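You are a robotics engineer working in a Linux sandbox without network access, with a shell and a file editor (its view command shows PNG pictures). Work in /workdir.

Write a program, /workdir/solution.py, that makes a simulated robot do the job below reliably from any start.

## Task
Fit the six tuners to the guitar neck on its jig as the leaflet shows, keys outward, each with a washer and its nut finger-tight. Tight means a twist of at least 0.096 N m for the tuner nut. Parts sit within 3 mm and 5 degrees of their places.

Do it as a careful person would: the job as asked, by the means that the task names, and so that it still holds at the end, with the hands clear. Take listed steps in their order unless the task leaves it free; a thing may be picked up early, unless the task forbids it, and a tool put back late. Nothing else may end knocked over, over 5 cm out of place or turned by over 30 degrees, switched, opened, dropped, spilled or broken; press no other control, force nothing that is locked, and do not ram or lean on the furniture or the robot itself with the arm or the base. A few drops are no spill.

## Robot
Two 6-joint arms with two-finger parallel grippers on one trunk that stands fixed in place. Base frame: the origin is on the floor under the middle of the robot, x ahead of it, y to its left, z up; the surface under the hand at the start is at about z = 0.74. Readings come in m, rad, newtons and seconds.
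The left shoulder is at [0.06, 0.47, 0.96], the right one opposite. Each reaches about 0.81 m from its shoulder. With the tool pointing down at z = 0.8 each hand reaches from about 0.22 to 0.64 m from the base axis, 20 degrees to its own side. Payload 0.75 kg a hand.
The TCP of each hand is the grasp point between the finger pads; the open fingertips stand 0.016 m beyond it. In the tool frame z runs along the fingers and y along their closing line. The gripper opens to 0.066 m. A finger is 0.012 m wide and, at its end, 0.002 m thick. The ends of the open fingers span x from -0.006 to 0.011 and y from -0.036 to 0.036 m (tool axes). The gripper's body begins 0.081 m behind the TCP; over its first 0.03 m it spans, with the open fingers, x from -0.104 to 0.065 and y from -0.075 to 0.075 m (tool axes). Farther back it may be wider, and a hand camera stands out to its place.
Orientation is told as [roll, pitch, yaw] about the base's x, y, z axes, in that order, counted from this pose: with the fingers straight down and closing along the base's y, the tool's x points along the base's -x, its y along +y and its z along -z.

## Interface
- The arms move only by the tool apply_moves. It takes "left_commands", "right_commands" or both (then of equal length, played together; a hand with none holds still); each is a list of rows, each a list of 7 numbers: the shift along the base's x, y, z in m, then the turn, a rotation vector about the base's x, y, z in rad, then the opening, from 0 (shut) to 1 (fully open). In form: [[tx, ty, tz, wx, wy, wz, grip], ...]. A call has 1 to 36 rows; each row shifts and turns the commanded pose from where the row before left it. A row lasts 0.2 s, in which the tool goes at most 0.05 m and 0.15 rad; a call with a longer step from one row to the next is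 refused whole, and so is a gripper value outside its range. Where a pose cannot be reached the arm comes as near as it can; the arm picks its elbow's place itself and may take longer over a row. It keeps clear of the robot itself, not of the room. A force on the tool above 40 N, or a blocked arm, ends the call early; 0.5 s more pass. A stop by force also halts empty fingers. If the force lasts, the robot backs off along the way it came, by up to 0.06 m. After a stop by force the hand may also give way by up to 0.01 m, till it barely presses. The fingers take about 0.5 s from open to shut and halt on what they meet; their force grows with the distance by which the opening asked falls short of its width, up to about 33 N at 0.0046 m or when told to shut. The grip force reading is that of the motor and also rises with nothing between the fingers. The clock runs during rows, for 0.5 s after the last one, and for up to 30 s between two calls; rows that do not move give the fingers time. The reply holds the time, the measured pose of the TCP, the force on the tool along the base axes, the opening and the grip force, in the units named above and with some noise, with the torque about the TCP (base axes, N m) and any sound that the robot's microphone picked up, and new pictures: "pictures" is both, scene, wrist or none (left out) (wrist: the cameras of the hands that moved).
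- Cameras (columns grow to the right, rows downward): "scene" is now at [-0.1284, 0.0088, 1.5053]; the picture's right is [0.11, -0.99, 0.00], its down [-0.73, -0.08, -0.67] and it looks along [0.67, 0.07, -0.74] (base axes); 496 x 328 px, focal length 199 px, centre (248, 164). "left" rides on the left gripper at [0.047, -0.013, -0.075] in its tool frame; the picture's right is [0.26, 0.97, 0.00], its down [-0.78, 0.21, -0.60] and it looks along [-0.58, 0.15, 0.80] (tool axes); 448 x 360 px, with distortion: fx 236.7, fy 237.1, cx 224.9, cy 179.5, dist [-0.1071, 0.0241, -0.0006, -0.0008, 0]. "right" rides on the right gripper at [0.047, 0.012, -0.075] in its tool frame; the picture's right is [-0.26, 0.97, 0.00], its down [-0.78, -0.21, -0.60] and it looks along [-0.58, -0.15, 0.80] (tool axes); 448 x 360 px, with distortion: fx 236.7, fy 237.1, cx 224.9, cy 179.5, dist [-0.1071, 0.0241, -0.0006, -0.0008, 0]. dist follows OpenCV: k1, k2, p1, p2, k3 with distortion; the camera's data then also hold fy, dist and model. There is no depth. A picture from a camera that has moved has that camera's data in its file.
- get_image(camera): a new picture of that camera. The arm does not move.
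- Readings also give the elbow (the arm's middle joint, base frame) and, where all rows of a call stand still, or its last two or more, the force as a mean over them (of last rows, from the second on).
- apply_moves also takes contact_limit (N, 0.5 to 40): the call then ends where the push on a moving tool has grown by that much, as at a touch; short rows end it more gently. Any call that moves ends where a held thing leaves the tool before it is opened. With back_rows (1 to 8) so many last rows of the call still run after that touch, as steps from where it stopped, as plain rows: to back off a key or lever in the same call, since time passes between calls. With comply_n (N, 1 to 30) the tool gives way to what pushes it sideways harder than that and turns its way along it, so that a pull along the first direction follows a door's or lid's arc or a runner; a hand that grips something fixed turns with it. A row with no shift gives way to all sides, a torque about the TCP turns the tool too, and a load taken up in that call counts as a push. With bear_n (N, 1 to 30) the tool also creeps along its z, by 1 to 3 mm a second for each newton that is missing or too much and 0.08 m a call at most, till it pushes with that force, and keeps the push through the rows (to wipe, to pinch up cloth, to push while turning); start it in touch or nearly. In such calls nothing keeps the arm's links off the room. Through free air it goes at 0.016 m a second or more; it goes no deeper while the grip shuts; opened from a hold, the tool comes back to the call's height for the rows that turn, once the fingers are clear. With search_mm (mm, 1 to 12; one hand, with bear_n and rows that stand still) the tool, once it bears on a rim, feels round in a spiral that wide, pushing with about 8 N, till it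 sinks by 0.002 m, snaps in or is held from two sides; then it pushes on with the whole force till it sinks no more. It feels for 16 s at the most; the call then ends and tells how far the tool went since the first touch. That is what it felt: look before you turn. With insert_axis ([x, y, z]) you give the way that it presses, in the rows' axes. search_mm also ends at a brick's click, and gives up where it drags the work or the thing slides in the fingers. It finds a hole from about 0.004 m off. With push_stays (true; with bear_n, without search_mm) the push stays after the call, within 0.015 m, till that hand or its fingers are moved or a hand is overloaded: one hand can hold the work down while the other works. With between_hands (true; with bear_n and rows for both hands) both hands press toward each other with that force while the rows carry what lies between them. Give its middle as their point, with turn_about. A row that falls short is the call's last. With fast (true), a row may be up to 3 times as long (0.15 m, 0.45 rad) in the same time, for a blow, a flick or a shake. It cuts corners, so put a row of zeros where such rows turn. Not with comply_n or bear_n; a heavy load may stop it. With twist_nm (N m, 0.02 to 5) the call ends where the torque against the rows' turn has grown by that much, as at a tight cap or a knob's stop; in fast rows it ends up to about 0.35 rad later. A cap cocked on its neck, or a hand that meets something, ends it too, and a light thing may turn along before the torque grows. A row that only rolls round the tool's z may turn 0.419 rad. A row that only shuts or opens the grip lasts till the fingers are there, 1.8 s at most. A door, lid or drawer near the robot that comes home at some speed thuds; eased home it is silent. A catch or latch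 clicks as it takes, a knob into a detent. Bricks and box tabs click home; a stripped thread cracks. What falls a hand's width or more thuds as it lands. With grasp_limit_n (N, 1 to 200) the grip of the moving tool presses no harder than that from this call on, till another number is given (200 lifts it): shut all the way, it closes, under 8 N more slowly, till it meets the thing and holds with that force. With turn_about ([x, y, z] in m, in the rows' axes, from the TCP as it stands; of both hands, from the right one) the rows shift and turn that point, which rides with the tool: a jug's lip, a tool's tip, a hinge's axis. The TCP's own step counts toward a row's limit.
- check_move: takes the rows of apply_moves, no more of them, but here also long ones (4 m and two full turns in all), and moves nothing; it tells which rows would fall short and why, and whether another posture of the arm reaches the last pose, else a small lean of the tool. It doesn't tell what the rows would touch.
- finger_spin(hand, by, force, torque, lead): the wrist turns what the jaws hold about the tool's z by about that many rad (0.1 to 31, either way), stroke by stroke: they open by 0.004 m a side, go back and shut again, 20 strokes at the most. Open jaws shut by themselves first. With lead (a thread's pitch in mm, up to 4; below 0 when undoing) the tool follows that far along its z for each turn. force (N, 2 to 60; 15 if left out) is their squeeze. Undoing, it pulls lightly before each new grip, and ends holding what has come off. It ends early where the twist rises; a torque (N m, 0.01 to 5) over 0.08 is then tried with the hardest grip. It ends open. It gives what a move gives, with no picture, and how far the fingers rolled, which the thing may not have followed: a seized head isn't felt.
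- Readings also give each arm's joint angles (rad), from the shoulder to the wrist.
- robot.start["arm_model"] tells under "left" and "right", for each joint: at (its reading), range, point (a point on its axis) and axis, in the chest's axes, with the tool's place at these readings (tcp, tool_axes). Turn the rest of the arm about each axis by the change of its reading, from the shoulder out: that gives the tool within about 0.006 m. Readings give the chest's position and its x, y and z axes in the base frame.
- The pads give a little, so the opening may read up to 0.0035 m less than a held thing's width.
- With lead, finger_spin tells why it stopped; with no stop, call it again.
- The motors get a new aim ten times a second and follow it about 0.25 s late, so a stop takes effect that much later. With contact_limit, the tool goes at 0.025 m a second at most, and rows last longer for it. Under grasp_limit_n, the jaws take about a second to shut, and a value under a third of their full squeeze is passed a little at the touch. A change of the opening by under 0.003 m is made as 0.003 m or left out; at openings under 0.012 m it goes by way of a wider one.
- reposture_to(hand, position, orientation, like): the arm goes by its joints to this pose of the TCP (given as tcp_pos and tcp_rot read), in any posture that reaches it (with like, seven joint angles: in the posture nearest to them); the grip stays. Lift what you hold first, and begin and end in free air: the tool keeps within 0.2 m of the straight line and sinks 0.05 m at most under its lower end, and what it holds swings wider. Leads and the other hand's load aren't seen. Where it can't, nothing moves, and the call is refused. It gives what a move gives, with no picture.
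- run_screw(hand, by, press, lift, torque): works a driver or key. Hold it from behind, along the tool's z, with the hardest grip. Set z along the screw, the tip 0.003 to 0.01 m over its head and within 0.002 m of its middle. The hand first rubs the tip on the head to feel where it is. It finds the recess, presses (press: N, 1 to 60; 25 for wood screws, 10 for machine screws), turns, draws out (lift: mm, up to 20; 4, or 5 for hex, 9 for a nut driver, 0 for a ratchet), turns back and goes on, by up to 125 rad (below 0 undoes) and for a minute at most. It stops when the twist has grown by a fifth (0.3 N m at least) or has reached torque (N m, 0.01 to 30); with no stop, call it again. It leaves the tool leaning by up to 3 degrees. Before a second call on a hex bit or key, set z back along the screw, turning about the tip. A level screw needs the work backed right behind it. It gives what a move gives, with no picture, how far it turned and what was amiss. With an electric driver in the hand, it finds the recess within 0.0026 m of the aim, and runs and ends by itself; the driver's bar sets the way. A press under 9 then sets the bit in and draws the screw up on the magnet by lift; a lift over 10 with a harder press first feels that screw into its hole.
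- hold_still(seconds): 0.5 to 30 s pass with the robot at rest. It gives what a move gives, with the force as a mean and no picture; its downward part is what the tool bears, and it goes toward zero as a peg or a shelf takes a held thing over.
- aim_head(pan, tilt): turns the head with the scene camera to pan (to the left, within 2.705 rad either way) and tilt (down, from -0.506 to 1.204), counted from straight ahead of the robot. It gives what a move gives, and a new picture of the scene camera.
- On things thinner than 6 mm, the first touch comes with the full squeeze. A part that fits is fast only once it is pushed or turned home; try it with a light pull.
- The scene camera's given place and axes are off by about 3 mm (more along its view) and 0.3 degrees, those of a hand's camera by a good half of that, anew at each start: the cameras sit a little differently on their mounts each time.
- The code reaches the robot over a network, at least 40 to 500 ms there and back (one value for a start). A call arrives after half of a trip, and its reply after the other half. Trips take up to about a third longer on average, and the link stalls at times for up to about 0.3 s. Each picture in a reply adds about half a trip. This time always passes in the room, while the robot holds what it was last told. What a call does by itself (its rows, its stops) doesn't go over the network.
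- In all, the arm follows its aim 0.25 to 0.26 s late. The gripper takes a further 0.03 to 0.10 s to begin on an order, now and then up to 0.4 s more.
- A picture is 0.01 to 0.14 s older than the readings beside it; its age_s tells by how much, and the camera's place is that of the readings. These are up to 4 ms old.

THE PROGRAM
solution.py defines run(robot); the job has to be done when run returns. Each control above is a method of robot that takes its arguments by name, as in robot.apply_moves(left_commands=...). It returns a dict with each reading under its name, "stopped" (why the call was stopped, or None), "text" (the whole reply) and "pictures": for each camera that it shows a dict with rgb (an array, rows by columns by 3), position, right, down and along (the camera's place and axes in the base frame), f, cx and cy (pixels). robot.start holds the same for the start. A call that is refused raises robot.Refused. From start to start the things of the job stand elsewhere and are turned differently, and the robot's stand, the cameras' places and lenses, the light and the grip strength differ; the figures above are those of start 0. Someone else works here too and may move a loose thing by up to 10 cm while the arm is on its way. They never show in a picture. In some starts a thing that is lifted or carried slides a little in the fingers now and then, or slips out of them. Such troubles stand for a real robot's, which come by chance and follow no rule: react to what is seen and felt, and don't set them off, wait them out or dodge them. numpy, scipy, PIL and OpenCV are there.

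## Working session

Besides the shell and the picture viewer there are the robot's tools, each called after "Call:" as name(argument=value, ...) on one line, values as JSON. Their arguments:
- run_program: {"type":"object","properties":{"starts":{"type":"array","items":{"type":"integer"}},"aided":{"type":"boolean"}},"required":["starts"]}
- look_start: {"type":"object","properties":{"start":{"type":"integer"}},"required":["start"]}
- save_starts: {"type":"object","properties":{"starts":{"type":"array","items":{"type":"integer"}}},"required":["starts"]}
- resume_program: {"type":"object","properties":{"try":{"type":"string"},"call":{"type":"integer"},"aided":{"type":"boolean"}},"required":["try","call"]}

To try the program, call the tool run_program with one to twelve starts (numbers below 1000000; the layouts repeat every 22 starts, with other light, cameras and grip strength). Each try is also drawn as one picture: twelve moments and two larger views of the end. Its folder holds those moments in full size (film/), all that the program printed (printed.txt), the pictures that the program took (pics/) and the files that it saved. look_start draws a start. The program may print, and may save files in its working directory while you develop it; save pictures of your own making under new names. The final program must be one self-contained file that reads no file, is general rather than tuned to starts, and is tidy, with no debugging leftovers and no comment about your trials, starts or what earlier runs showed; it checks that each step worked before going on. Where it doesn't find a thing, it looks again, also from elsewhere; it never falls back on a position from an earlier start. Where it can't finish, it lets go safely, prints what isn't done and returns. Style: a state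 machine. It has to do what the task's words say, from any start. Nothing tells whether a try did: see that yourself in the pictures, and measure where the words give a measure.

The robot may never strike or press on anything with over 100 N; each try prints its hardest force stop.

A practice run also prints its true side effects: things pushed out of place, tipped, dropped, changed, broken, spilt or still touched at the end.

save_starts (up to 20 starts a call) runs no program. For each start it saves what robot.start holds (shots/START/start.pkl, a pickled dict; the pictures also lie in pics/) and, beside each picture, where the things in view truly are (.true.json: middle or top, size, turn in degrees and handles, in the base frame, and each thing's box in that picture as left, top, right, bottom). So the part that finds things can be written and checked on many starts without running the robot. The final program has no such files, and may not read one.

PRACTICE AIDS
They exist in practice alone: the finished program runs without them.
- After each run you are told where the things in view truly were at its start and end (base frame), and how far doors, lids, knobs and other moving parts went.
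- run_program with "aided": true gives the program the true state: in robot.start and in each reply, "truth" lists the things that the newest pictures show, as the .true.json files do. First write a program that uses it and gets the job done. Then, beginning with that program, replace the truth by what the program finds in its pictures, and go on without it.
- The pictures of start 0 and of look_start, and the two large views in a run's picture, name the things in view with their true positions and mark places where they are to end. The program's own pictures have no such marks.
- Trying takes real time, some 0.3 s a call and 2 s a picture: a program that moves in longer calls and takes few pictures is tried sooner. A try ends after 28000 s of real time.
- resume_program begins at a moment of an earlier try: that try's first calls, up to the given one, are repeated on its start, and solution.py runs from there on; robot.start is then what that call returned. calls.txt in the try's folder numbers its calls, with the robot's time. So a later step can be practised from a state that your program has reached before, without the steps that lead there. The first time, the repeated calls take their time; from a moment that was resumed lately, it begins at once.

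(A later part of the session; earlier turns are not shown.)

```bash
cd /workdir/dev; cat src/20_view.py src/30_fingers_plate.py src/40_tuner.py
```

```text
# ---------------------------------------------------------------- pictures

def camera_pose(picture):
    u, _, vt = np.linalg.svd(np.array([picture["right"], picture["down"], picture["along"]], float).T)
    return frame(u @ vt, picture["position"])


def sample(image, uv):
    if image.ndim == 3:
        return np.stack([sample(channel, uv) for channel in cv2.split(image)], -1)
    return map_coordinates(image, [uv[..., 1], uv[..., 0]], order=1, cval=np.nan)


class View:
    """A picture together with its camera's pose and lens."""

    def __init__(self, picture, hand=None):
        self.rgb = picture["rgb"].astype(np.float32)
        self.red, self.green, self.blue = cv2.split(self.rgb)
        self.grey = self.rgb.mean(2)
        self.focal = np.array([picture["f"], picture.get("fy", picture["f"])])
        self.centre = np.array([picture["cx"], picture["cy"]])
        self.lens = np.array(picture.get("dist", np.zeros(5)), float)
        self.hidden = np.zeros(self.grey.shape, np.uint8)
        self.pose = camera_pose(picture)
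        if hand:
            self.joints, self.opening, self.tool = hand.joints, hand.opening, hand.pose
            self.pose = self.tool @ hand.mount
            for side in (-1, 1):
                self.hide(place(self.tool, finger_hull(side, self.opening)), 2)

    @property
    def eye(self):
        return self.pose[:3, 3]

    def project(self, points):
        local = (np.asarray(points) - self.eye) @ self.pose[:3, :3]
        depth = np.maximum(local[..., 2], MM)
        x, y = local[..., 0] / depth, local[..., 1] / depth
        r2 = np.minimum(x * x + y * y, 3)
        k1, k2, p1, p2, k3 = self.lens
        gain = 1 + r2 * (k1 + r2 * (k2 + r2 * k3))
        return np.stack([x * gain + 2 * p1 * x * y + p2 * (r2 + 2 * x * x),
                         y * gain + p1 * (r2 + 2 * y * y) + 2 * p2 * x * y], -1) * self.focal + self.centre

    def at_height(self, uv, z):
        """Where the rays through the pixels meet the level z."""
        matrix = np.array([[self.focal[0], 0, self.centre[0]], [0, self.focal[1], self.centre[1]], [0, 0, 1]])
        xy = cv2.undistortPoints(np.asarray(uv, float).reshape(-1, 1, 2), matrix, self.lens).reshape(-1, 2)
        rays = np.c_[xy, np.ones(len(xy))] @ self.pose[:3, :3].T
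        return self.eye + rays * ((z - self.eye[2]) / np.minimum(rays[:, 2], -1e-3))[:, None]

    def silhouette(self, points, margin=0):
        mask = np.zeros_like(self.hidden)
        hull = cv2.convexHull(np.round(np.clip(self.project(points), -2000, 2000) * 8).astype(np.int32))
        cv2.fillConvexPoly(mask, hull, 1, shift=3)
        return cv2.dilate(mask, np.ones((2 * margin + 1,) * 2, np.uint8)) if margin else mask

    def hide(self, points, margin=0):
        """Leave out the part of the picture that a convex body covers."""
        self.hidden |= self.silhouette(points, margin)

    def open_at(self, uv):
        return sample(self.hidden.astype(np.float32), uv) < 0.01

    def plan(self, image, T, half, step):
        """The image as seen from above on the xy plane of T; NaN where it is hidden."""
        xs, ys = (np.arange(-round(h / step), round(h / step) + 1) * step for h in half)
        grid = np.stack(np.meshgrid(xs, ys, [0.0], indexing="ij"), -1)[:, :, 0]
        uv = self.project(place(T, grid))
        return np.where(self.open_at(uv), sample(image, uv), np.nan)


class Edges:
    """Points on a thing's outline, across which a grey image brightens along `normals`, or a colour image changes."""

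    def __init__(self, image, points, tangents, normals, step, weight=1.0, check=None):
        self.image, self.points, self.tangents, self.normals = image, points, tangents, normals
        self.step, self.weight, self.check = step, weight, check

    def measure(self, view, T, radius):
        """Search the picture across each projected point for the edge; gives the hits."""
        uv = view.project(place(T, self.points))
        along = unit(view.project(place(T, self.points + self.tangents * 1e-4)) - uv)
        across = along[:, ::-1] * [1, -1]
        outward = view.project(place(T, self.points + self.normals * 1e-4)) - uv
        across *= np.sign((outward * across).sum(1))[:, None]
        offsets = np.arange(-radius - 1.5, radius + 1.51, 0.5)
        profile = sample(self.image, uv[:, None] + across[:, None] * offsets[:, None])
        rise = profile[:, 4:] - profile[:, :-4]
        rise = np.nan_to_num(norm(rise, 2) if rise.ndim == 3 else rise, nan=-999)
        best = np.clip(rise.argmax(1), 1, rise.shape[1] - 2)
        before, peak, after = (rise[np.arange(len(rise)), best + k] for k in (-1, 0, 1))
        offset = offsets[best + 2] + 0.25 * (before - after) / np.minimum(before - 2 * peak + after, -1e-6)
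        good = (peak > self.step) & (peak >= np.maximum(before, after)) & (np.minimum(before, after) > -900)
        hits = uv + across * np.where(good, offset, 0)[:, None]
        visible = view.open_at(uv)
        good &= visible & view.open_at(hits)
        if self.check:
            good &= self.check(hits, across)
        return self.points[good], hits[good], across[good], np.full(good.sum(), self.weight), visible.sum()


class Fit:
    """The pose at which a thing's outline matches a picture, near a guess with the given spread along `axes`."""

    def __init__(self, view, outline, guess, spread, radii=(6, 4, 2.5, 1.5), axes=np.eye(3)):
        x = np.zeros(6)

        def pose(x):
            return frame(rot(axes @ x[3:]) @ guess[:3, :3], guess[:3, 3] + axes @ x[:3])

        def misses(x):
            return ((view.project(place(pose(x), points)) - hits) * across).sum(1)

        for radius in radii:
            found = [edges.measure(view, pose(x), radius) for edges in outline(view, pose(x))]
            points, hits, across, weights = (np.concatenate([f[k] for f in found]) for k in range(4))
            scale = max(0.4, radius / 4)
            for _ in range(4):
                miss = misses(x)
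                J = np.stack([(misses(x + 1e-6 * e) - miss) / 1e-6 for e in np.eye(6)], 1)
                w = weights / (1 + (miss / scale) ** 2) / (2 * scale) ** 2
                information = J.T @ (J * w[:, None])
                x = x - np.linalg.solve(information + np.diag(spread ** -2), J.T @ (w * miss) + x / spread ** 2)
        self.pose = pose(x)
        self.count = int((np.abs(misses(x)) < 0.8).sum())
        self.share = self.count / max(sum(f[4] for f in found), 1)


def best_fit(view, outline, guesses, freedom):
    return max((Fit(view, outline, guess, freedom, (3, 2, 1.5, 1.5)) for guess in guesses), key=lambda fit: fit.count)


def around(guess, reach, step=1.5 * MM):
    """The guess shifted level over a round grid."""
    shifts = lattice(*[np.arange(-(reach // step), reach // step + 1) * step] * 2, [0])
    return [moved(guess, shift) for shift in shifts if norm(shift) < reach + step / 2]


def spread(across, height, tilt, yaw):
    return np.array([across * MM, across * MM, height * MM, tilt * DEG, tilt * DEG, yaw * DEG])


def facing(view, T, points, normals):
    """Which of the upright walls under these points the camera sees."""
    return ((place(inverse(T), view.eye) - points) * normals).sum(1) > 0


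class Pattern:
    """What a level thing looks like from above: polygons that are bright (+), dark (-) or either (0)."""

    def __init__(self, step, *layers):
        self.step = step
        cells = np.ceil(np.abs(np.vstack([corners[:, :2] for corners, _ in layers])).max(0) / step).astype(int)
        self.half, values = cells * step, np.zeros(2 * cells + 1, np.float32)
        for corners, value in layers:
            cv2.fillPoly(values, [np.round((corners[:, :2] / step + cells)[:, ::-1] * 8).astype(np.int32)], value, shift=3)
        self.values = np.where(values > 0, values / values[values > 0].sum(), values / -values[values < 0].sum())

    def search(self, view, image, guess, reach, yaws):
        """The best pose within reach of the guess, and how well it matches (up to 1)."""
        matches = []
        for yaw in yaws:
            T = guess @ flat((0, 0, 0), yaw * DEG)
            plan = np.ma.masked_invalid(view.plan(image, T, self.half + reach, self.step))
            plan = plan.filled(plan.mean() if plan.count() else 0).astype(np.float32)
            contrast, mean, power = (cv2.matchTemplate(values, weights / 2, cv2.TM_CCORR) for values, weights in
                                     ((plan, self.values), (plan, np.abs(self.values)), (plan ** 2, np.abs(self.values))))
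            scores = contrast / np.sqrt(np.maximum(power - mean ** 2, 0) + 150)
            shift = np.unravel_index(scores.argmax(), scores.shape) - (np.array(scores.shape) - 1) / 2
            matches.append((T @ flat([*shift * self.step, 0]), float(scores.max())))
        return max(matches, key=lambda match: match[1])


def grown(corners, margin):
    return corners + np.sign(corners - corners.mean(0)) * margin


def disc(centre, radius):
    return circle((*centre[:2], 0), radius, 16)[0]


def level(T, z):
    """The pose set upright at the height z."""
    return flat([*T[:2, 3], z], yaw_of(T))


# ---------------------------------------------------------------- the fingers in the picture

def finger_outline(view, _):
    back, across = np.linspace(0.002, 0.04, 14), np.linspace(0.2, 0.8, 7)
    (left, right), half, parts = (-0.002, 0.0074), view.opening / 2, []
    for side in (-1, 1):
        parts += [(np.c_[left - 0.3775 * back, side * (half + 0.109 * back), TIP_Z - back],
                   np.tile([0.3775, -side * 0.109, 1], (14, 1)), np.tile([-1, 0, 0], (14, 1))),
                  (np.c_[left + (right - left) * across, np.full(7, side * half), np.full(7, TIP_Z)],
                   np.tile([1, 0, 0], (7, 1)), np.tile([0, 0, 1], (7, 1))),
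                  (np.c_[right + 0.0002 + 0.211 * back, side * (half + 0.0031 + 0.405 * back), TIP_Z - back][:7],
                   np.tile([-0.211, -side * 0.405, 1], (7, 1)), np.tile([0.3, side, 0], (7, 1)))]
    return [Edges(view.rgb.max(2), *joined(parts), 10)]


# ---------------------------------------------------------------- the jig

PLATE_TOP, POCKET_DEPTH = 0.756, 0.004
PLATE = rectangle(-0.0431, 0.0431, -0.077, 0.073)
POCKET = rectangle(-0.01025, 0.01025, -0.0113, 0.0113)
SEATS = np.array([[x, y, 0] for y in (0.038, 0, -0.038) for x in (0.025, -0.025)])
JIG_POINTS = np.vstack([lattice(steps(-0.07, 0.07, 0.007), steps(-0.09, 0.085, 0.007), [-0.004]),
                        lattice(steps(-0.043, 0.043, 0.005), steps(-0.077, 0.073, 0.005), [0]),
                        lattice(steps(-0.048, 0.048, 0.008), steps(0.085, 0.56, 0.008), [-0.004]),
                        lattice(steps(-0.048, 0.048, 0.008), steps(0.48, 0.54, 0.008), [0.01, 0.03])])
PLATE_PATTERN = Pattern(MM, (grown(PLATE, 0.011), -1), (PLATE, 1), *[(POCKET + seat[:2], -3) for seat in SEATS])
LEAFLET_PATTERN = Pattern(4 * MM, (rectangle(-0.02, 0.02, -0.28, 0.28), -1), (rectangle(0, 0.02, -0.225, 0.225), 0),
                          (rectangle(0, 0.02, -0.205, 0.205), 1))


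def is_red(view):
    return (view.red > 1.9 * view.green) & (view.red > 1.9 * view.blue) & (view.red > 60)


def plate_outline(view, T):
    parts = [polygon(PLATE, 0, 0.004, 0.03)]
    for seat in SEATS:
        points, tangents, normals = polygon(POCKET + seat[:2], 0, 0.003)
        parts.append((points, tangents, -normals))
    points, tangents, normals = joined(parts)
    wall = facing(view, T, points, normals)
    redness, red = view.red - 1.45 * view.green, is_red(view).astype(np.float32)

    def red_inside(hits, across):
        return sample(red, hits + 3 * across) > 0.5

    return [Edges(redness, points[k], tangents[k], -normals[k], 12, weight, red_inside)
            for k, weight in ((~wall, 1.0), (wall, 0.01))]


def locate_plate(view, guess):
    """The plate's pose in a hand picture whose camera may be a few centimetres and degrees off."""
    rough, _ = PLATE_PATTERN.search(view, is_red(view) * 100.0, guess, 0.05, np.arange(-10, 11, 2.5))
    return Fit(view, plate_outline, rough, spread(20, 20, 8, 8), (12, 9, 6, 4, 2.5, 1.5, 1.5))


def find_leaflet(scene, plate):
    """The middle of the leaflet's lower edge, with x pointing to its back."""
    return LEAFLET_PATTERN.search(scene, scene.blue, level(moved(plate, [0.17, 0.2, 0]), TABLE), np.array([0.11, 0.2]),
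                                  np.arange(-25, 26, 2))


def fit_mount(hand, views):
    """The camera's place on the hand, from where the fingers show in its pictures."""
    view = views[0]
    view.rgb = np.sort([v.rgb for v in views], axis=0)[-2]
    view.hidden[:] = 0
    view.pose = hand.given_mount
    tries = [Fit(view, finger_outline, flat(shift), spread(6, 6, 0.15, 0.15), (12, 9, 6, 4, 2.5, 1.5))
             for shift in np.vstack([np.zeros(3), np.eye(3), -np.eye(3)]) * 0.003]
    fit = max(tries, key=lambda f: f.count)
    return inverse(fit.pose) @ hand.given_mount, fit.share


def calibrate(sightings, plate):
    """Solve for each arm's joint offsets and for the plate's pose.

    sightings: for each hand a list of (joints, the plate's pose in the camera frame).
    """
    hands = list(sightings)
    mounts = [hand.mount for hand in hands]
    prior = np.r_[[0.008, 0.008, 2 * DEG], np.tile(np.r_[[0.03, 0.015, 0.015, 0.08, 0.04, 0.04], [0.002] * 3,
                                                         [0.3 * MM] * 3, [0.2 * DEG] * 3], len(hands))]

    def apply(x):
        for hand, mount, own in zip(hands, mounts, x[3:].reshape(len(hands), -1)):
            hand.offsets, hand.shift, hand.tip = own[:6], own[6:9], own[9:12]
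            hand.mount = turned(mount, rot(own[12:]), np.array([0, 0, TIP_Z]))
        return moved(plate, [x[0], x[1], 0]) @ flat((0, 0, 0), x[2])

    def misses(x):
        T, out = apply(x), []
        for hand in hands:
            for joints, seen in sightings[hand]:
                S = hand.pose_at(joints) @ hand.mount @ seen
                out += [(S[:3, 3] - T[:3, 3]) / (0.4 * MM), rotvec(S[:3, :3] @ T[:3, :3].T) / (0.15 * DEG)]
        return np.concatenate(out + [x / prior])

    solution = least_squares(misses, np.zeros(len(prior)), x_scale=prior, loss="soft_l1", f_scale=2)
    return apply(solution.x), np.sqrt(np.mean(solution.fun ** 2))


# ---------------------------------------------------------------- the tuners
# A tuner's frame stands at the foot of its post, with the key along +x.

PINCH = np.array([0.003, 0, 0.008])
BODY, BODY_TOP = rectangle(-0.0096, 0.0096, -0.0106, 0.0106), 0.0114
BUSH_RADIUS, BUSH_TOP, POST_RADIUS, POST_TOP = 0.0049, 0.033, 0.0028, 0.0433
KEY_MIDDLE, KEY_TOP = 0.0307, 0.011
KEY = np.array([[KEY_MIDDLE + 0.0083 * np.sign(c) * abs(c) ** 0.725, 0.01055 * np.sign(s) * abs(s) ** 0.725]
                for c, s in circle((0, 0, 0), 1, 28)[0][:, :2]])
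TUNER_BASE_POINTS = np.vstack([lattice(steps(-0.01, 0.01, 0.004), steps(-0.011, 0.011, 0.004), [0.012]),
                               lattice(steps(0.022, 0.039, 0.004), steps(-0.0105, 0.0105, 0.004), [KEY_TOP])])
TUNER_POINTS = np.vstack([TUNER_BASE_POINTS, cylinder(BUSH_RADIUS, 0.018, 0.024), cylinder(BUSH_RADIUS, 0.028, BUSH_TOP),
                          cylinder(POST_RADIUS, 0.038, POST_TOP)])


def in_sight(view, T, points, solids, margin=1):
    """Which of the points lie clear of the solids' outlines in the picture."""
    cover = sum(view.silhouette(place(T, solid), margin) for solid in solids).astype(np.float32)
    return sample(cover, view.project(place(T, points))) < 0.01


def tuner_outline(view, T):
    points, tangents, normals = polygon(KEY, KEY_TOP, 1, 0.25)
    wall = facing(view, T, points, normals)
    parts = [((points, tangents, normals), ~wall, 1.0), ((points, tangents, normals), wall, 0.3),
             (polygon(BODY, BODY_TOP, 0.0015), True, 0.6)]
    solids = [cylinder(BUSH_RADIUS, BODY_TOP, BUSH_TOP), cylinder(POST_RADIUS, BUSH_TOP, POST_TOP),
              prism(rectangle(0.01, 0.0225, -0.002, 0.002), 0.007, 0.011)]
    edges = []
    for (points, tangents, normals), chosen, weight in parts:
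        keep = chosen & in_sight(view, T, points, solids)
        edges.append(Edges(view.blue, points[keep], tangents[keep], -normals[keep], 10, weight))
    return edges


def flanks(view, T, centre, radius, low, high):
    """The two lines along which the camera's rays graze an upright cylinder."""
    aside = np.cross(UP, unit((place(inverse(T), view.eye) - centre) * [1, 1, 0]))
    axis = centre + steps(low, high, 0.0007)[:, None] * UP
    return joined([(axis + side * radius, np.tile(UP, (len(axis), 1)), np.tile(side, (len(axis), 1))) for side in (aside, -aside)])


def post_edges(view, T, foot=np.zeros(3)):
    return joined([circle(foot + UP * POST_TOP, POST_RADIUS - 0.0004, 20), flanks(view, T, foot, POST_RADIUS, 0.036, POST_TOP - MM)])


def posts_outline(view, T):
    return [Edges(view.rgb, *joined([post_edges(view, T, seat - UP * POCKET_DEPTH) for seat in SEATS]), 14)]


def whole_tuner_outline(view, T):
    return tuner_outline(view, T) + [Edges(view.rgb, *post_edges(view, T), 14, 0.6)]


def tuner_in_hand(view, guess):
    """The pose of a tuner pinched by its bush; the pads leave it free only along their faces."""
    pads = np.c_[np.cross(view.tool[:3, 1], UP), view.tool[:3, 1], UP]
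    freedom = np.r_[np.array([2, 0.2, 2]) * MM, np.array([0.4, 4, 6]) * DEG]
    pinch = place(view.tool, PINCH)
    loose = Fit(view, whole_tuner_outline, guess, freedom, (4, 3, 2, 1.5, 1.5), pads)
    if loose.share > 0.6 and norm(loose.pose[:3, 3] - guess[:3, 3]) < 1.3 * MM and angle_between(loose.pose, guess) < 3.5 * DEG:
        return Fit(view, whole_tuner_outline, guess, spread(0.7, 0.2, 0.7, 2), (3, 2, 1.5, 1.5))
    guesses = [turned(raised(guess, drop * MM), rot(pads[:, 1] * swing * DEG) @ rot_z(yaw * DEG), pinch)
               for drop in (0, -4) for swing in (-10, 0, 10) for yaw in (-12, 0, 12)]
    return max([loose] + [Fit(view, whole_tuner_outline, T, freedom, (8, 5, 3, 2, 1.5), pads) for T in guesses],
               key=lambda fit: fit.share * np.sqrt(fit.count))


def sits_flat(view, seat):
    """Whether the tuner stands upright in its pocket rather than with an edge on the rim."""
    upright, *cocked = [Fit(view, whole_tuner_outline, seat @ frame(rot(axis * 11 * DEG), UP * 0.002 * norm(axis)),
                            spread(0.7, 0.5, 2, 2), (4, 3, 2, 1.5, 1.5))
                        for axis in (np.zeros(3), *circle((0, 0, 0), 1, 8)[0])]
    trace("sits", upright.count, round(upright.share, 2), round(max(fit.share for fit in cocked), 2))
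    return upright.share > max(0.45, max(fit.share for fit in cocked) - 0.08)


def find_tuners(view):
    """Fits of the upright tuners that a hand picture shows well."""
    step, half = 0.0015, 0.3
    below = flat([*view.eye[:2], TABLE + KEY_TOP])
    plan = view.plan(view.blue, below, (half, half), step)
    light = np.log(np.nan_to_num(plan, nan=np.nanmedian(plan)) + 8).astype(np.float32)
    round_spot = cv2.getStructuringElement(cv2.MORPH_ELLIPSE, (9, 9))
    solid = cv2.morphologyEx(light, cv2.MORPH_OPEN, round_spot)
    raised_spots = cv2.morphologyEx(solid, cv2.MORPH_TOPHAT, cv2.getStructuringElement(cv2.MORPH_ELLIPSE, (19, 19)))
    _, _, stats, centres = cv2.connectedComponentsWithStats((raised_spots > 0.35).astype(np.uint8))
    probes = np.array([[x, y, BODY_TOP] for x in (-0.007, 0, 0.007) for y in (-0.008, 0.008)]
                      + [[x, 0, KEY_TOP] for x in (0.013, 0.016, 0.019)])
    gaps = np.array([[x, y, KEY_TOP] for x in (0.014, 0.018) for y in (-0.009, -0.006, 0.006, 0.009)])
    fits = []
    for area, centre in zip(stats[1:, 4] * step ** 2, centres[1:]):
        key = place(below, [*(centre[::-1] * step - half), -KEY_TOP])
        if not 1.5e-4 < area < 6e-4 or norm(key[:2] - view.eye[:2]) > 1.6 * (view.eye[2] - TABLE):
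            continue

        def contrast(T):
            on, off = (np.nan_to_num(sample(view.blue, view.project(place(T, p)))) for p in (probes, gaps))
            return np.sqrt(on).mean() - np.sqrt(off).mean()

        guess = max((flat(key, yaw) @ flat([-KEY_MIDDLE, 0, 0]) for yaw in np.arange(0, 360, 5) * DEG), key=contrast)
        fit = Fit(view, tuner_outline, guess, spread(4, 1.0, 0.3, 10), (3, 2.5, 1.5, 1.5))
        if fit.share > 0.66 and fit.count > 42:
            fits.append(fit)
    return fits
```

```bash
cd /workdir/dev; cat src/60_room.py src/70_job.py src/71_tuners.py
```

```text
# ---------------------------------------------------------------- what stands where

STAND_POINTS = np.vstack([lattice([STAND_FRONT + 0.008], steps(-0.7, 0.7, 0.008), steps(0.77, STAND_TOP + 0.008, 0.012)),
                          lattice([0.08, 0.11, 0.14], steps(-0.7, 0.7, 0.02), [STAND_TOP + 0.008])])
LEAFLET_POINTS = np.array([[LEAFLET_SLOPE * z - 0.008, y, z] for y in steps(-LEAFLET_SIZE[0] - 0.008, LEAFLET_SIZE[0] + 0.008, 0.012)
                           for z in steps(0, LEAFLET_SIZE[1] + 0.008, 0.012)])


class Room:
    """The last seen poses of the things on the table."""

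    def __init__(self):
        self.plate = self.leaflet = self.neck = self.board = None
        self.loose_tuners = []
        self.used_spots = []
        self.neck_on = False
        self.seated, self.washers, self.nuts, self.tight = [], [], [], []
        self.full_pegs = {kind.name: list(range(6)) for kind in (WASHER, NUT)}

    def seat(self, index):
        """The pose of a tuner in its pocket, key outward."""
        return self.plate @ flat(SEATS[index] - UP * POCKET_DEPTH, 0 if SEATS[index, 0] > 0 else np.pi)

    def obstacles(self, apart_from=None):
        """Points on everything that the gripper must not touch, leaving out the part at the given pose and what lies under it."""
        things = [(np.eye(4), STAND_POINTS), (self.plate, JIG_POINTS), (self.leaflet, LEAFLET_POINTS),
                  (self.neck, NECK_POINTS), (self.board, BOARD_POINTS)]
        parts = [(T, TUNER_POINTS) for T in self.loose_tuners + [self.seat(k) for k in self.seated]]
        parts += [(self.seat(k), cylinder(WASHER_RADIUS, WASHER_TOP, TIGHT_NUT_TOP)) for k in self.tight]
        if self.board is not None:
            parts += [(self.board @ flat([*peg[:2], 0]), cylinder(WASHER_RADIUS, PEG_TOP, PEG_TOP + NUT_THICKNESS))
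                      for peg in (*WASHER_PEGS, *NUT_PEGS)]
        things += [(T, points) for T, points in parts if apart_from is None or apart(T, apart_from) > 0.008]
        points = np.vstack([place(T, points) for T, points in things if T is not None])
        if self.neck_on and apart_from is not None and apart(apart_from, self.plate) < 0.06:
            points = points[points[:, 2] > self.neck[2, 3] + MM]
        return points


def apart(A, B):
    return norm(A[:2, 3] - B[:2, 3])


# ---------------------------------------------------------------- the job

SURVEY_SPOTS = [(0.3, -0.32), (0.5, -0.4), (0.65, -0.2), (0.28, -0.12), (0.61, -0.03), (0.42, 0.05), (0.58, 0.15), (0.68, -0.38),
                (0.68, -0.08), (0.24, -0.42), (0.22, -0.22), (0.22, -0.03), (0.42, -0.25), (0.42, -0.1), (0.55, -0.12),
                (0.42, -0.52), (0.6, -0.52), (0.42, 0.22), (0.55, 0.05), (0.3, 0.12)]

TUNER_LEANS, TUNER_AZIMUTHS = lattice([0, 12, 22, 30, 38, 45, -12, -24, -36, -44, -51], range(0, 360, 10), [0]).T[:2]
TUNER_GRIPS = np.array([tool_at(UP * (0.025 if lean > -40 else 0.029), attitude(azimuth * DEG, lean * DEG),
                                PINCH + UP * (0 if lean > -40 else 0.003)) for lean, azimuth in zip(TUNER_LEANS, TUNER_AZIMUTHS)])
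CARRYING_COST = 0.6 * (TUNER_LEANS / 45) ** 2
SEATING_COST = (CARRYING_COST + np.where(TUNER_LEANS < -24, np.inf, 1.2 * (TUNER_LEANS / 45) ** 2)
                + np.interp(np.abs(wrap(TUNER_AZIMUTHS, 360)), [0, 40, 70, 100, 135, 160], [4, 2.5, 0.6, 0, 0, 0.4]))
REGRIP_COST = 2.0
CORNERS = np.array([[-1, 1, 0], [-1, -1, 0], [1, 1, 0], [1, -1, 0]])
TIP_IN, BACK_OFF = 7.5 * DEG, 0.003
TRIAL_YAWS = (0, 0, 1.5, -1.5, 0)


NECK_GRIPS = [tool_at([0, NECK_BALANCE, 0.003 + 0.024 * np.sin(tilt * DEG) * 0.4], rot_y(tilt * DEG) @ attitude(yaw * DEG, lean * DEG), [0, 0, 0.006])
              for tilt in (0, 8, 15, 22) for lean, yaw in ((0, -90), (0, 90), (-15, -90), (-30, -90))]
NECK_OPENING = 0.06

RING_GRIP = 10
STROKE_OPENING, STROKE_GRIP, SNUG_TWIST, TIGHT_TWIST = 0.03, 23, 0.1, 0.16
LOWEST_TIPS = WASHER_TOP + 0.0019
FLAT = 60 * DEG


class Job:
    """A state machine: each state is a method that does one step, checks it and returns the next state."""

    def __init__(self, robot):
        self.robot = robot
        self.left, self.right = self.hands = [Hand(robot, name) for name in ("left", "right")]
        self.room = Room()
        self.hand = self.held = None
        self.setbacks = 0

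    def next_step(self):
        room = self.room
        if len(room.seated) < 6:
            return self.choose_tuner
        if not room.neck_on:
            return self.find_neck
        if len(room.tight) < len(room.nuts):
            return self.plan_strokes
        if len(room.tight) < 6:
            return self.choose_ring
        return self.finish

    def finish(self):
        for hand in self.hands:
            self.park(hand)

    # ------------------------------------------------------------ looking

    def park(self, hand):
        spot = frame(attitude(0, 0), hand.shoulder + [0.24, 0.05 * np.sign(hand.shoulder[1]), 0])
        if norm(hand.pose[:3, 3] - spot[:3, 3]) > 0.03:
            hand.travel(spot, 0.87)

    def take(self, hand):
        """Have the table to this hand alone."""
        self.park(self.left if hand is self.right else self.right)
        return hand

    def overview(self, pan=0.0):
        for hand in self.hands:
            self.park(hand)
        return View(self.robot.aim_head(pan=pan, tilt=0.9)["pictures"]["scene"])

    def viewpoints(self, hand, target, distance, aside=0):
        """Free poses from which the hand's camera has the target in the middle or aside by some degrees, each with a cost."""
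        ray = rot_y(aside * DEG) @ hand.mount[:3, 2]
        poses = np.array([tool_at(target, attitude(yaw * DEG, lean * DEG), hand.mount[:3, 3] + ray * distance)
                          for yaw in range(0, 360, 12) for lean in (37, 25, 12, 0, -12, -24)])
        obstacles = self.room.obstacles()
        poses = poses[hand.margin(poses) > 0.1]
        poses = [T for T in poses if OPEN_HAND.clearance(T, obstacles) > 0.012]
        return [(np.arccos(-T[2, :3] @ ray) + 0.08 * abs(hand.joints_for(T)[5] - hand.joints[5]) + 0.01 * aside
                 + 0.3 * (hand is self.left), hand, T) for T in poses]

    def look_at(self, target, distance, hands=None, alone=True, asides=(0,)):
        """A hand picture of the target, from as nearly above as an arm can get."""
        for further in (1, 1.3, 1.7):
            choices = [choice for hand in hands or self.hands for aside in asides
                       for choice in self.viewpoints(hand, target, distance * further, aside)]
            if choices:
                _, hand, T = min(choices, key=lambda choice: choice[0])
                if alone:
                    self.take(hand)
                hand.grip = 1.0
                hand.travel(T)
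                return hand.look()
        raise Trouble("no camera gets a view of the place")

    def relocate(self, guess, locate, distance, in_scene, hands=None):
        """A view and a fit of a thing, which may have been moved since it was last seen."""
        for _ in range(4):
            view = self.look_at(guess[:3, 3], distance, hands)
            fit = locate(view, guess)
            trace("relocate", round(fit.share, 2), (fit.pose[:3, 3] - guess[:3, 3]) * 1e3, wrap(yaw_of(fit.pose) - yaw_of(guess)) / DEG)
            if fit.share > 0.5 and apart(fit.pose, guess) < 0.035:
                return view, fit.pose
            guess = level(fit.pose, guess[2, 3]) if fit.share > 0.5 else in_scene(self.overview(), guess)[0]
        raise Trouble("the neck or the peg board is no longer to be found")

    def sight_board(self):
        view, pose = self.relocate(self.room.board, locate_board, 0.2, spot_board)
        self.room.board = level(pose, BOARD_TOP)
        return view

    def sight_loose_neck(self):
        view, pose = self.relocate(self.room.neck, locate_neck, 0.2, spot_neck, [self.right])
        self.room.neck = level(pose, TABLE + HEAD_THICKNESS)
        return view

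    # ------------------------------------------------------------ getting ready

    def find_things(self):
        room = self.room
        for pan in (0.0, 0.2, -0.2):
            scene = self.overview(pan)
            room.plate, plate = PLATE_PATTERN.search(scene, is_red(scene) * 100.0, flat([0.48, 0, PLATE_TOP]),
                                                     np.array([0.2, 0.3]), (-5, 0, 5))
            room.leaflet, leaflet = find_leaflet(scene, room.plate)
            scene.hide(place(room.plate, JIG_POINTS))
            room.neck, neck = spot_neck(scene, flat([0.33, 0, TABLE + HEAD_THICKNESS]))
            room.board, board = spot_board(scene, flat([0.5, -0.2, BOARD_TOP]))
            trace("scores", plate, leaflet, neck, board)
            if min(plate, leaflet, neck, board) > 0.3:
                for hand in self.hands:
                    hand.leaflet = room.leaflet
                return self.calibrate_arms
        raise Trouble("the jig, the neck or the peg board was not found")

    def calibrate_arms(self):
        sightings = {}
        for hand in self.hands:
            self.take(hand)
            poses = []
            for distance in (0.187, 0.24, 0.3):
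                if len(poses) < 20:
                    poses += [T for _, _, T in self.viewpoints(hand, self.room.plate[:3, 3], distance) if T[2, 3] > 0.81]
            chosen = [max(poses, key=lambda T: hand.joints_for(T)[5])]
            while len(chosen) < 6:
                chosen.append(max(poses, key=lambda T: min(angle_between(T, S) + 3 * norm(T[:3, 2] - S[:3, 2]) for S in chosen)))
            views, sightings[hand] = [], []
            for T in sorted(chosen, key=lambda T: hand.joints_for(T)[5]):
                hand.travel(T)
                views.append(hand.look())
                fit = locate_plate(views[-1], self.room.plate)
                if fit.share > 0.5:
                    sightings[hand].append((hand.joints, inverse(views[-1].pose) @ fit.pose))
            hand.mount, share = fit_mount(hand, views)
            trace(hand.name, len(sightings[hand]), "fingers", share)
        self.room.plate, misfit = calibrate(sightings, self.room.plate)
        trace("plate", self.room.plate[:3, 3] * 1e3, yaw_of(self.room.plate) / DEG, misfit)
        return self.survey

    def note_tuners(self, view):
        """Add the loose tuners that the picture shows to the list, or put their poses right."""
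        room = self.room
        for fit in find_tuners(view):
            T = level(fit.pose, TABLE)
            if min(apart(T, room.seat(k)) for k in range(6)) > 0.03:
                room.loose_tuners = [S for S in room.loose_tuners if apart(S, T) > 0.018] + [T]

    def survey(self):
        room = self.room
        view = self.sight_board()
        room.board = brass_end_ahead(view, room.board)
        self.note_tuners(view)
        self.note_tuners(self.sight_loose_neck())
        trace("board", room.board[:3, 3] * 1e3, yaw_of(room.board) / DEG, "neck", room.neck[:3, 3] * 1e3, yaw_of(room.neck) / DEG)
        return self.search_tuners

    def search_tuners(self):
        room = self.room
        for spot in SURVEY_SPOTS:
            if len(room.loose_tuners) + len(room.seated) >= 6:
                break
            self.note_tuners(self.look_at(np.array([*spot, TABLE]), 0.22))
        trace([(*(T[:2, 3] * 1e3).round(), round(yaw_of(T) / DEG)) for T in room.loose_tuners])
        if not room.loose_tuners:
            raise Trouble("no more tuners were found")
        return self.choose_tuner

    # ------------------------------------------------------------ tuners into the pockets

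    def efforts(self, part, grips, opening=None):
        """For each hand and grip, how awkward it is at the part's pose; with an opening, also whether it is free."""
        poses = part @ grips
        margins = np.array([np.minimum(hand.margin(poses), hand.margin(raised(poses, 0.06))) for hand in self.hands])
        costs = np.where(margins > 0.01, 0.15 / (0.05 + np.abs(margins)), np.inf)
        if opening:
            shape, obstacles = Shape(opening), self.room.obstacles(apart_from=part)
            obstacles = obstacles[norm(obstacles - part[:3, 3], 1) < 0.26]
            for k in np.flatnonzero(np.isfinite(costs).any(0)):
                gap = shape.clearance(poses[k], obstacles)
                costs[:, k] += np.interp(gap, [0.002, 0.006], [1, 0]) if gap > 0.002 else np.inf
        return costs

    def free_spots(self, tuner):
        """Poses on the bare table, amid the things that are known to stand on it, where this tuner could be set down."""
        room = self.room
        known = np.array([T[:2, 3] for T in (room.plate, room.neck, room.board, *room.loose_tuners)] + room.used_spots)
        faces = ConvexHull(known).equations
        obstacles = room.obstacles(apart_from=tuner)[::3, :2]
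        spots = [*lattice(steps(0.24, 0.72, 0.03), steps(-0.5, 0.2, 0.03), [0])[:, :2], tuner[:2, 3]]
        spots = [p for p in spots if (faces[:, :2] @ p + faces[:, 2]).max() < 0.01 and norm(obstacles - p, 1).min() > 0.05]
        return [flat([*p, TABLE], yaw) for p in spots for yaw in np.arange(0, 360, 30) * DEG + p.sum() * 50]

    def farthest_seat(self, done):
        return max(set(range(6)) - set(done), key=lambda k: norm(self.room.seat(k)[:3, 3] - self.right.shoulder))

    def choose_tuner(self):
        """Choose a tuner and a grip that puts it into the next pocket, or else sets it down where such a grip will do."""
        room = self.room
        if not room.loose_tuners:
            return self.search_tuners
        self.seat = self.farthest_seat(room.seated)
        seating = self.efforts(room.seat(self.seat), TUNER_GRIPS, 0.024) + SEATING_COST
        picks = [self.efforts(T, TUNER_GRIPS, 0.032) + CARRYING_COST for T in room.loose_tuners]
        plans = [(pick + seating, 0, T, None) for pick, T in zip(picks, room.loose_tuners)]
        if min(plan[0].min() for plan in plans) > seating.min() + REGRIP_COST:
            for pick, T in zip(picks, room.loose_tuners):
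                def by_way_of(spot, opening=None):
                    there = self.efforts(spot, TUNER_GRIPS, opening)
                    onward = min((there + CARRYING_COST + seating).min(), 20 + 30 * norm(spot[:3, 3] - self.right.shoulder))
                    return pick + there, REGRIP_COST + onward + 2 * apart(spot, T), T, spot

                rough = sorted(map(by_way_of, self.free_spots(T)), key=lambda plan: plan[0].min() + plan[1])
                plans += [by_way_of(plan[3], 0.032) for plan in rough[:24:3]]
        costs, onward, self.tuner, self.spot = min(plans, key=lambda plan: plan[0].min() + plan[1])
        if not np.isfinite(costs.min()):
            raise Trouble("no tuner can be reached")
        hand, grip = np.unravel_index(costs.argmin(), costs.shape)
        self.hand, self.grip = self.hands[hand], TUNER_GRIPS[grip]
        trace("plan", self.hand.name, self.tuner[:2, 3] * 1e3, "lean", TUNER_LEANS[grip], "az", TUNER_AZIMUTHS[grip], "cost", round(costs.min(), 2),
              "seat", self.seat, "spot", None if self.spot is None else (self.spot[:2, 3] * 1e3, round(onward, 1)))
        return self.pick_tuner

    def forget(self, tuner):
        self.room.used_spots.append(tuner[:2, 3])
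        self.room.loose_tuners = [T for T in self.room.loose_tuners if apart(T, tuner) > 0.018]

    def pick_tuner(self):
        room, hand, planned = self.room, self.hand, self.tuner
        view = self.look_at(place(planned, [0.012, 0, 0.01]), 0.17, [hand], asides=(0, 22))
        self.forget(planned)
        self.note_tuners(view)
        tuner = min(room.loose_tuners, key=lambda T: apart(T, planned), default=None)
        if tuner is None or apart(tuner, planned) > 0.012 or angle_between(tuner, planned) > 10 * DEG:
            trace("tuner not at its place")
            return self.search_tuners
        hand.grip = 0.03 / FULL_OPENING
        hand.travel(raised(tuner @ self.grip, 0.03))
        good_view = (tuner @ self.grip @ hand.mount)[2, 2] < -0.4
        if good_view:
            fit = Fit(hand.look(), whole_tuner_outline, tuner, spread(3, 0.3, 0.1, 5))
            trace("near", fit.count, round(fit.share, 2), (fit.pose[:3, 3] - tuner[:3, 3]) * 1e3)
            if fit.share < 0.45:
                return self.choose_tuner
            tuner = level(fit.pose, TABLE)
        self.forget(tuner)
        hand.go(tuner @ self.grip, 0.008)
        hand.settle(tuner @ self.grip, PINCH)
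        hand.set_opening(0, grasp_limit_n=FULL_GRIP)
        if not 0.0045 < hand.opening < 0.0105:
            trace("bad grip", hand.opening)
            self.let_go(hand, 0.03)
            return self.search_tuners
        if good_view:
            tuner = Fit(hand.look(), whole_tuner_outline, tuner, spread(2, 0.1, 0.5, 2), (4, 2.5, 1.5, 1.5)).pose
        self.hold(tuner, 0.003)
        self.tuner, self.attempt = level(tuner, TABLE), 0
        return self.seat_tuner if self.spot is None else self.set_tuner_down

    def hold(self, part, least_opening):
        self.held, self.least_opening = inverse(self.hand.pose) @ part, least_opening

    def let_go(self, hand, opening, rise=0.03):
        self.held = None
        hand.set_opening(opening)
        hand.go(raised(hand.pose, rise), 0.01)

    def carry(self, goal, height):
        self.hand.travel(goal, height)
        self.check_grip()

    def check_grip(self):
        if self.hand.opening < self.least_opening:
            raise Lost("a part slipped out of the fingers")

    def set_tuner_down(self):
        hand = self.hand
        goal = self.spot @ inverse(self.held)
        self.carry(raised(goal, 0.008), CLEAR_LEVEL + 0.02)
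        hand.settle(raised(goal, 0.004), self.held[:3, 3], across=3 * MM, height=1.5 * MM, angle=2 * DEG)
        self.lower(goal, -1.0 * MM, 5)
        self.check_grip()
        self.room.loose_tuners.append(level(hand.pose @ self.held, TABLE))
        self.let_go(hand, 0.026)
        return self.choose_tuner

    def lower(self, goal, depth, most, step=1.5 * MM):
        """Take the held part down in small steps until it is at the depth over its goal; gives the height reached."""
        for _ in range(most):
            error = self.hand.error(goal, self.held[:3, 3])
            if -error[2] < depth:
                break
            self.hand.nudge(np.r_[0.7 * error[:2], -step], self.held[:3, 3])
        return -self.hand.error(goal, self.held[:3, 3])[2]

    def seat_tuner(self):
        """Tip the tuner towards one corner and line it up over its pocket, by a picture of both."""
        room, hand = self.room, self.hand
        rim = raised(room.seat(self.seat), POCKET_DEPTH)
        tipped = [rim @ frame(rot(np.cross(UP, corner) * TIP_IN)) for corner in CORNERS]
        costs = [self.efforts(raised(T, -0.003), inverse(self.held)[None], 0.014)[self.hands.index(hand), 0] + 0.2 * corner[0]
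                 for T, corner in zip(tipped, CORNERS)]
        k = np.argsort(costs, kind="stable")[self.attempt % max(np.isfinite(costs).sum(), 1)]
        self.way = rim[:3, :3] @ CORNERS[k]
        pose = tipped[k] @ flat((0, 0, 0), TRIAL_YAWS[self.attempt] * DEG)
        hover = UP * 0.010 - self.way * BACK_OFF
        if self.attempt == 0:
            self.carry(moved(pose @ inverse(self.held), hover), CLEAR_LEVEL + 0.02)
        else:
            hand.go(moved(pose @ inverse(self.held), hover))
        for turn in range(6):
            view = hand.look()
            fit = tuner_in_hand(view, hand.pose @ self.held)
            d = inverse(hand.pose @ self.held) @ fit.pose
            trace("in hand", fit.count, round(fit.share, 2), d[:3, 3] * 1e3, rotvec(d[:3, :3]) / DEG, "corner", k, np.array(costs)) if turn == 0 else 0
            if fit.share > 0.45 and (turn == 0 or norm(d[:3, 3]) > 1.2 * MM or angle_between(d, np.eye(4)) > 3 * DEG):
                self.held = inverse(hand.pose) @ fit.pose
            self.goal = self.see_plate(view) @ inverse(room.plate) @ pose @ inverse(self.held)
            twist = rotvec(self.goal[:3, :3] @ hand.pose[:3, :3].T)
            if abs(twist[2]) < 0.7 * DEG and norm(twist[:2]) < 1.8 * DEG:
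                break
            hand.go(moved(self.goal, hover))
            self.check_grip()
        return self.slide_tuner

    def see_plate(self, view):
        return Fit(view, plate_outline, self.room.plate, spread(1, 1, 0.1, 0.1), (4, 3, 2, 1.5)).pose

    def slide_tuner(self):
        """Dip the low corner into the pocket, slide it against both walls and set the tuner upright under a light push."""
        hand, foot, way = self.hand, self.held[:3, 3], self.way
        start = moved(self.goal, -way * BACK_OFF)
        hand.settle(raised(start, 0.007), foot, across=0.6 * MM, height=1.5 * MM, angle=np.pi)
        rim = self.touch_down(start, 0.003)
        trace("   touch", -hand.error(self.goal, foot) * 1e3 * np.r_[np.sign(way[:2]), 1], [(t['tilt'], t['yaw'], round(t['foot_top_z'][0] * 1e3)) for t in truths(self.robot, 'tuner') if norm(np.array(t['centre'][:2]) - place(hand.pose, foot)[:2]) < 0.022])
        asked = raised(hand.pose, -0.003)
        for _ in range(5):
            step = way * 1.5 * MM + UP * 0.1 * MM
            hand.nudge(step, foot)
            asked = moved(asked, step)
        trace("   slid", -hand.error(self.goal, foot) * 1e3 * np.r_[np.sign(way[:2]), 1], [(t['tilt'], t['yaw'], round(t['foot_top_z'][0] * 1e3)) for t in truths(self.robot, 'tuner') if norm(np.array(t['centre'][:2]) - place(hand.pose, foot)[:2]) < 0.022])
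        self.check_grip()
        if -hand.error(self.goal, foot)[2] < rim + 0.8 * MM:
            seat = self.room.seat(self.seat)
            target = place(hand.pose, foot) * [1, 1, 0] + way * 1.5 * MM + UP * (place(self.goal, foot)[2] + rim - POCKET_DEPTH - 0.003)
            upright = flat(target, yaw_of(seat)) @ inverse(self.held)
            hand.follow(between(asked, upright, 0.003), since=asked)
            asked = upright
            trace("  try", self.attempt, "upright", (-hand.error(self.goal, foot) - UP * rim) * 1e3 * np.r_[np.sign(way[:2]), 1], rotvec((hand.pose @ self.held @ inverse(seat))[:3, :3]) / DEG, [(t['tilt'], t['yaw'], round(t['foot_top_z'][0] * 1e3)) for t in truths(self.robot, 'tuner') if norm(np.array(t['centre'][:2]) - place(seat, [0.0145, 0, 0])[:2]) < 0.02])
            if -hand.error(self.goal, foot)[2] < rim - 3.2 * MM:
                self.let_go(hand, 0.024)
                return self.check_tuner
        hand.follow([raised(hand.pose, 0.004), raised(hand.pose, 0.01)], since=asked)
        return self.retry_tuner

    def touch_down(self, goal, within):
        """Lower the held part in small, even steps until it stops near its goal's level; gives the height over that."""
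        hand, foot = self.hand, self.held[:3, 3]
        heights = [-hand.error(goal, foot)[2]]
        while len(heights) < 16 and heights[-1] > -within - 0.002:
            hand.nudge(-UP * (1.5 if heights[-1] > within + MM else 1.0) * MM, foot)
            heights.append(-hand.error(goal, foot)[2])
            if len(heights) > 4 and heights[-1] < within and heights[-4] - heights[-1] < 0.9 * MM:
                break
        trace("   heights", np.array(heights) * 1e3)
        return heights[-1]

    def retry_tuner(self):
        self.attempt += 1
        if self.attempt < len(TRIAL_YAWS):
            return self.seat_tuner
        self.spot = self.tuner
        return self.set_tuner_down

    def check_tuner(self):
        room, hand = self.room, self.hand
        hand.set_opening(0.045)
        view = hand.look()
        seat = self.see_plate(view) @ inverse(room.plate) @ room.seat(self.seat)
        trace("truth", [(t['tilt'], t['foot_top_z']) for t in truths(self.robot, 'tuner') if norm(np.array(t['centre'][:2]) - place(seat, [0.0145, 0, 0])[:2]) < 0.02])
        if sits_flat(view, seat):
            room.seated.append(self.seat)
            return self.next_step
        hand.set_opening(0.024)
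        hand.go(seat @ self.grip, 0.008)
        hand.settle(seat @ self.grip, PINCH)
        hand.set_opening(0, grasp_limit_n=FULL_GRIP)
        self.hold(raised(seat, 0.002), 0.003)
        hand.go(raised(hand.pose, 0.012), 0.004)
        return self.retry_tuner
```

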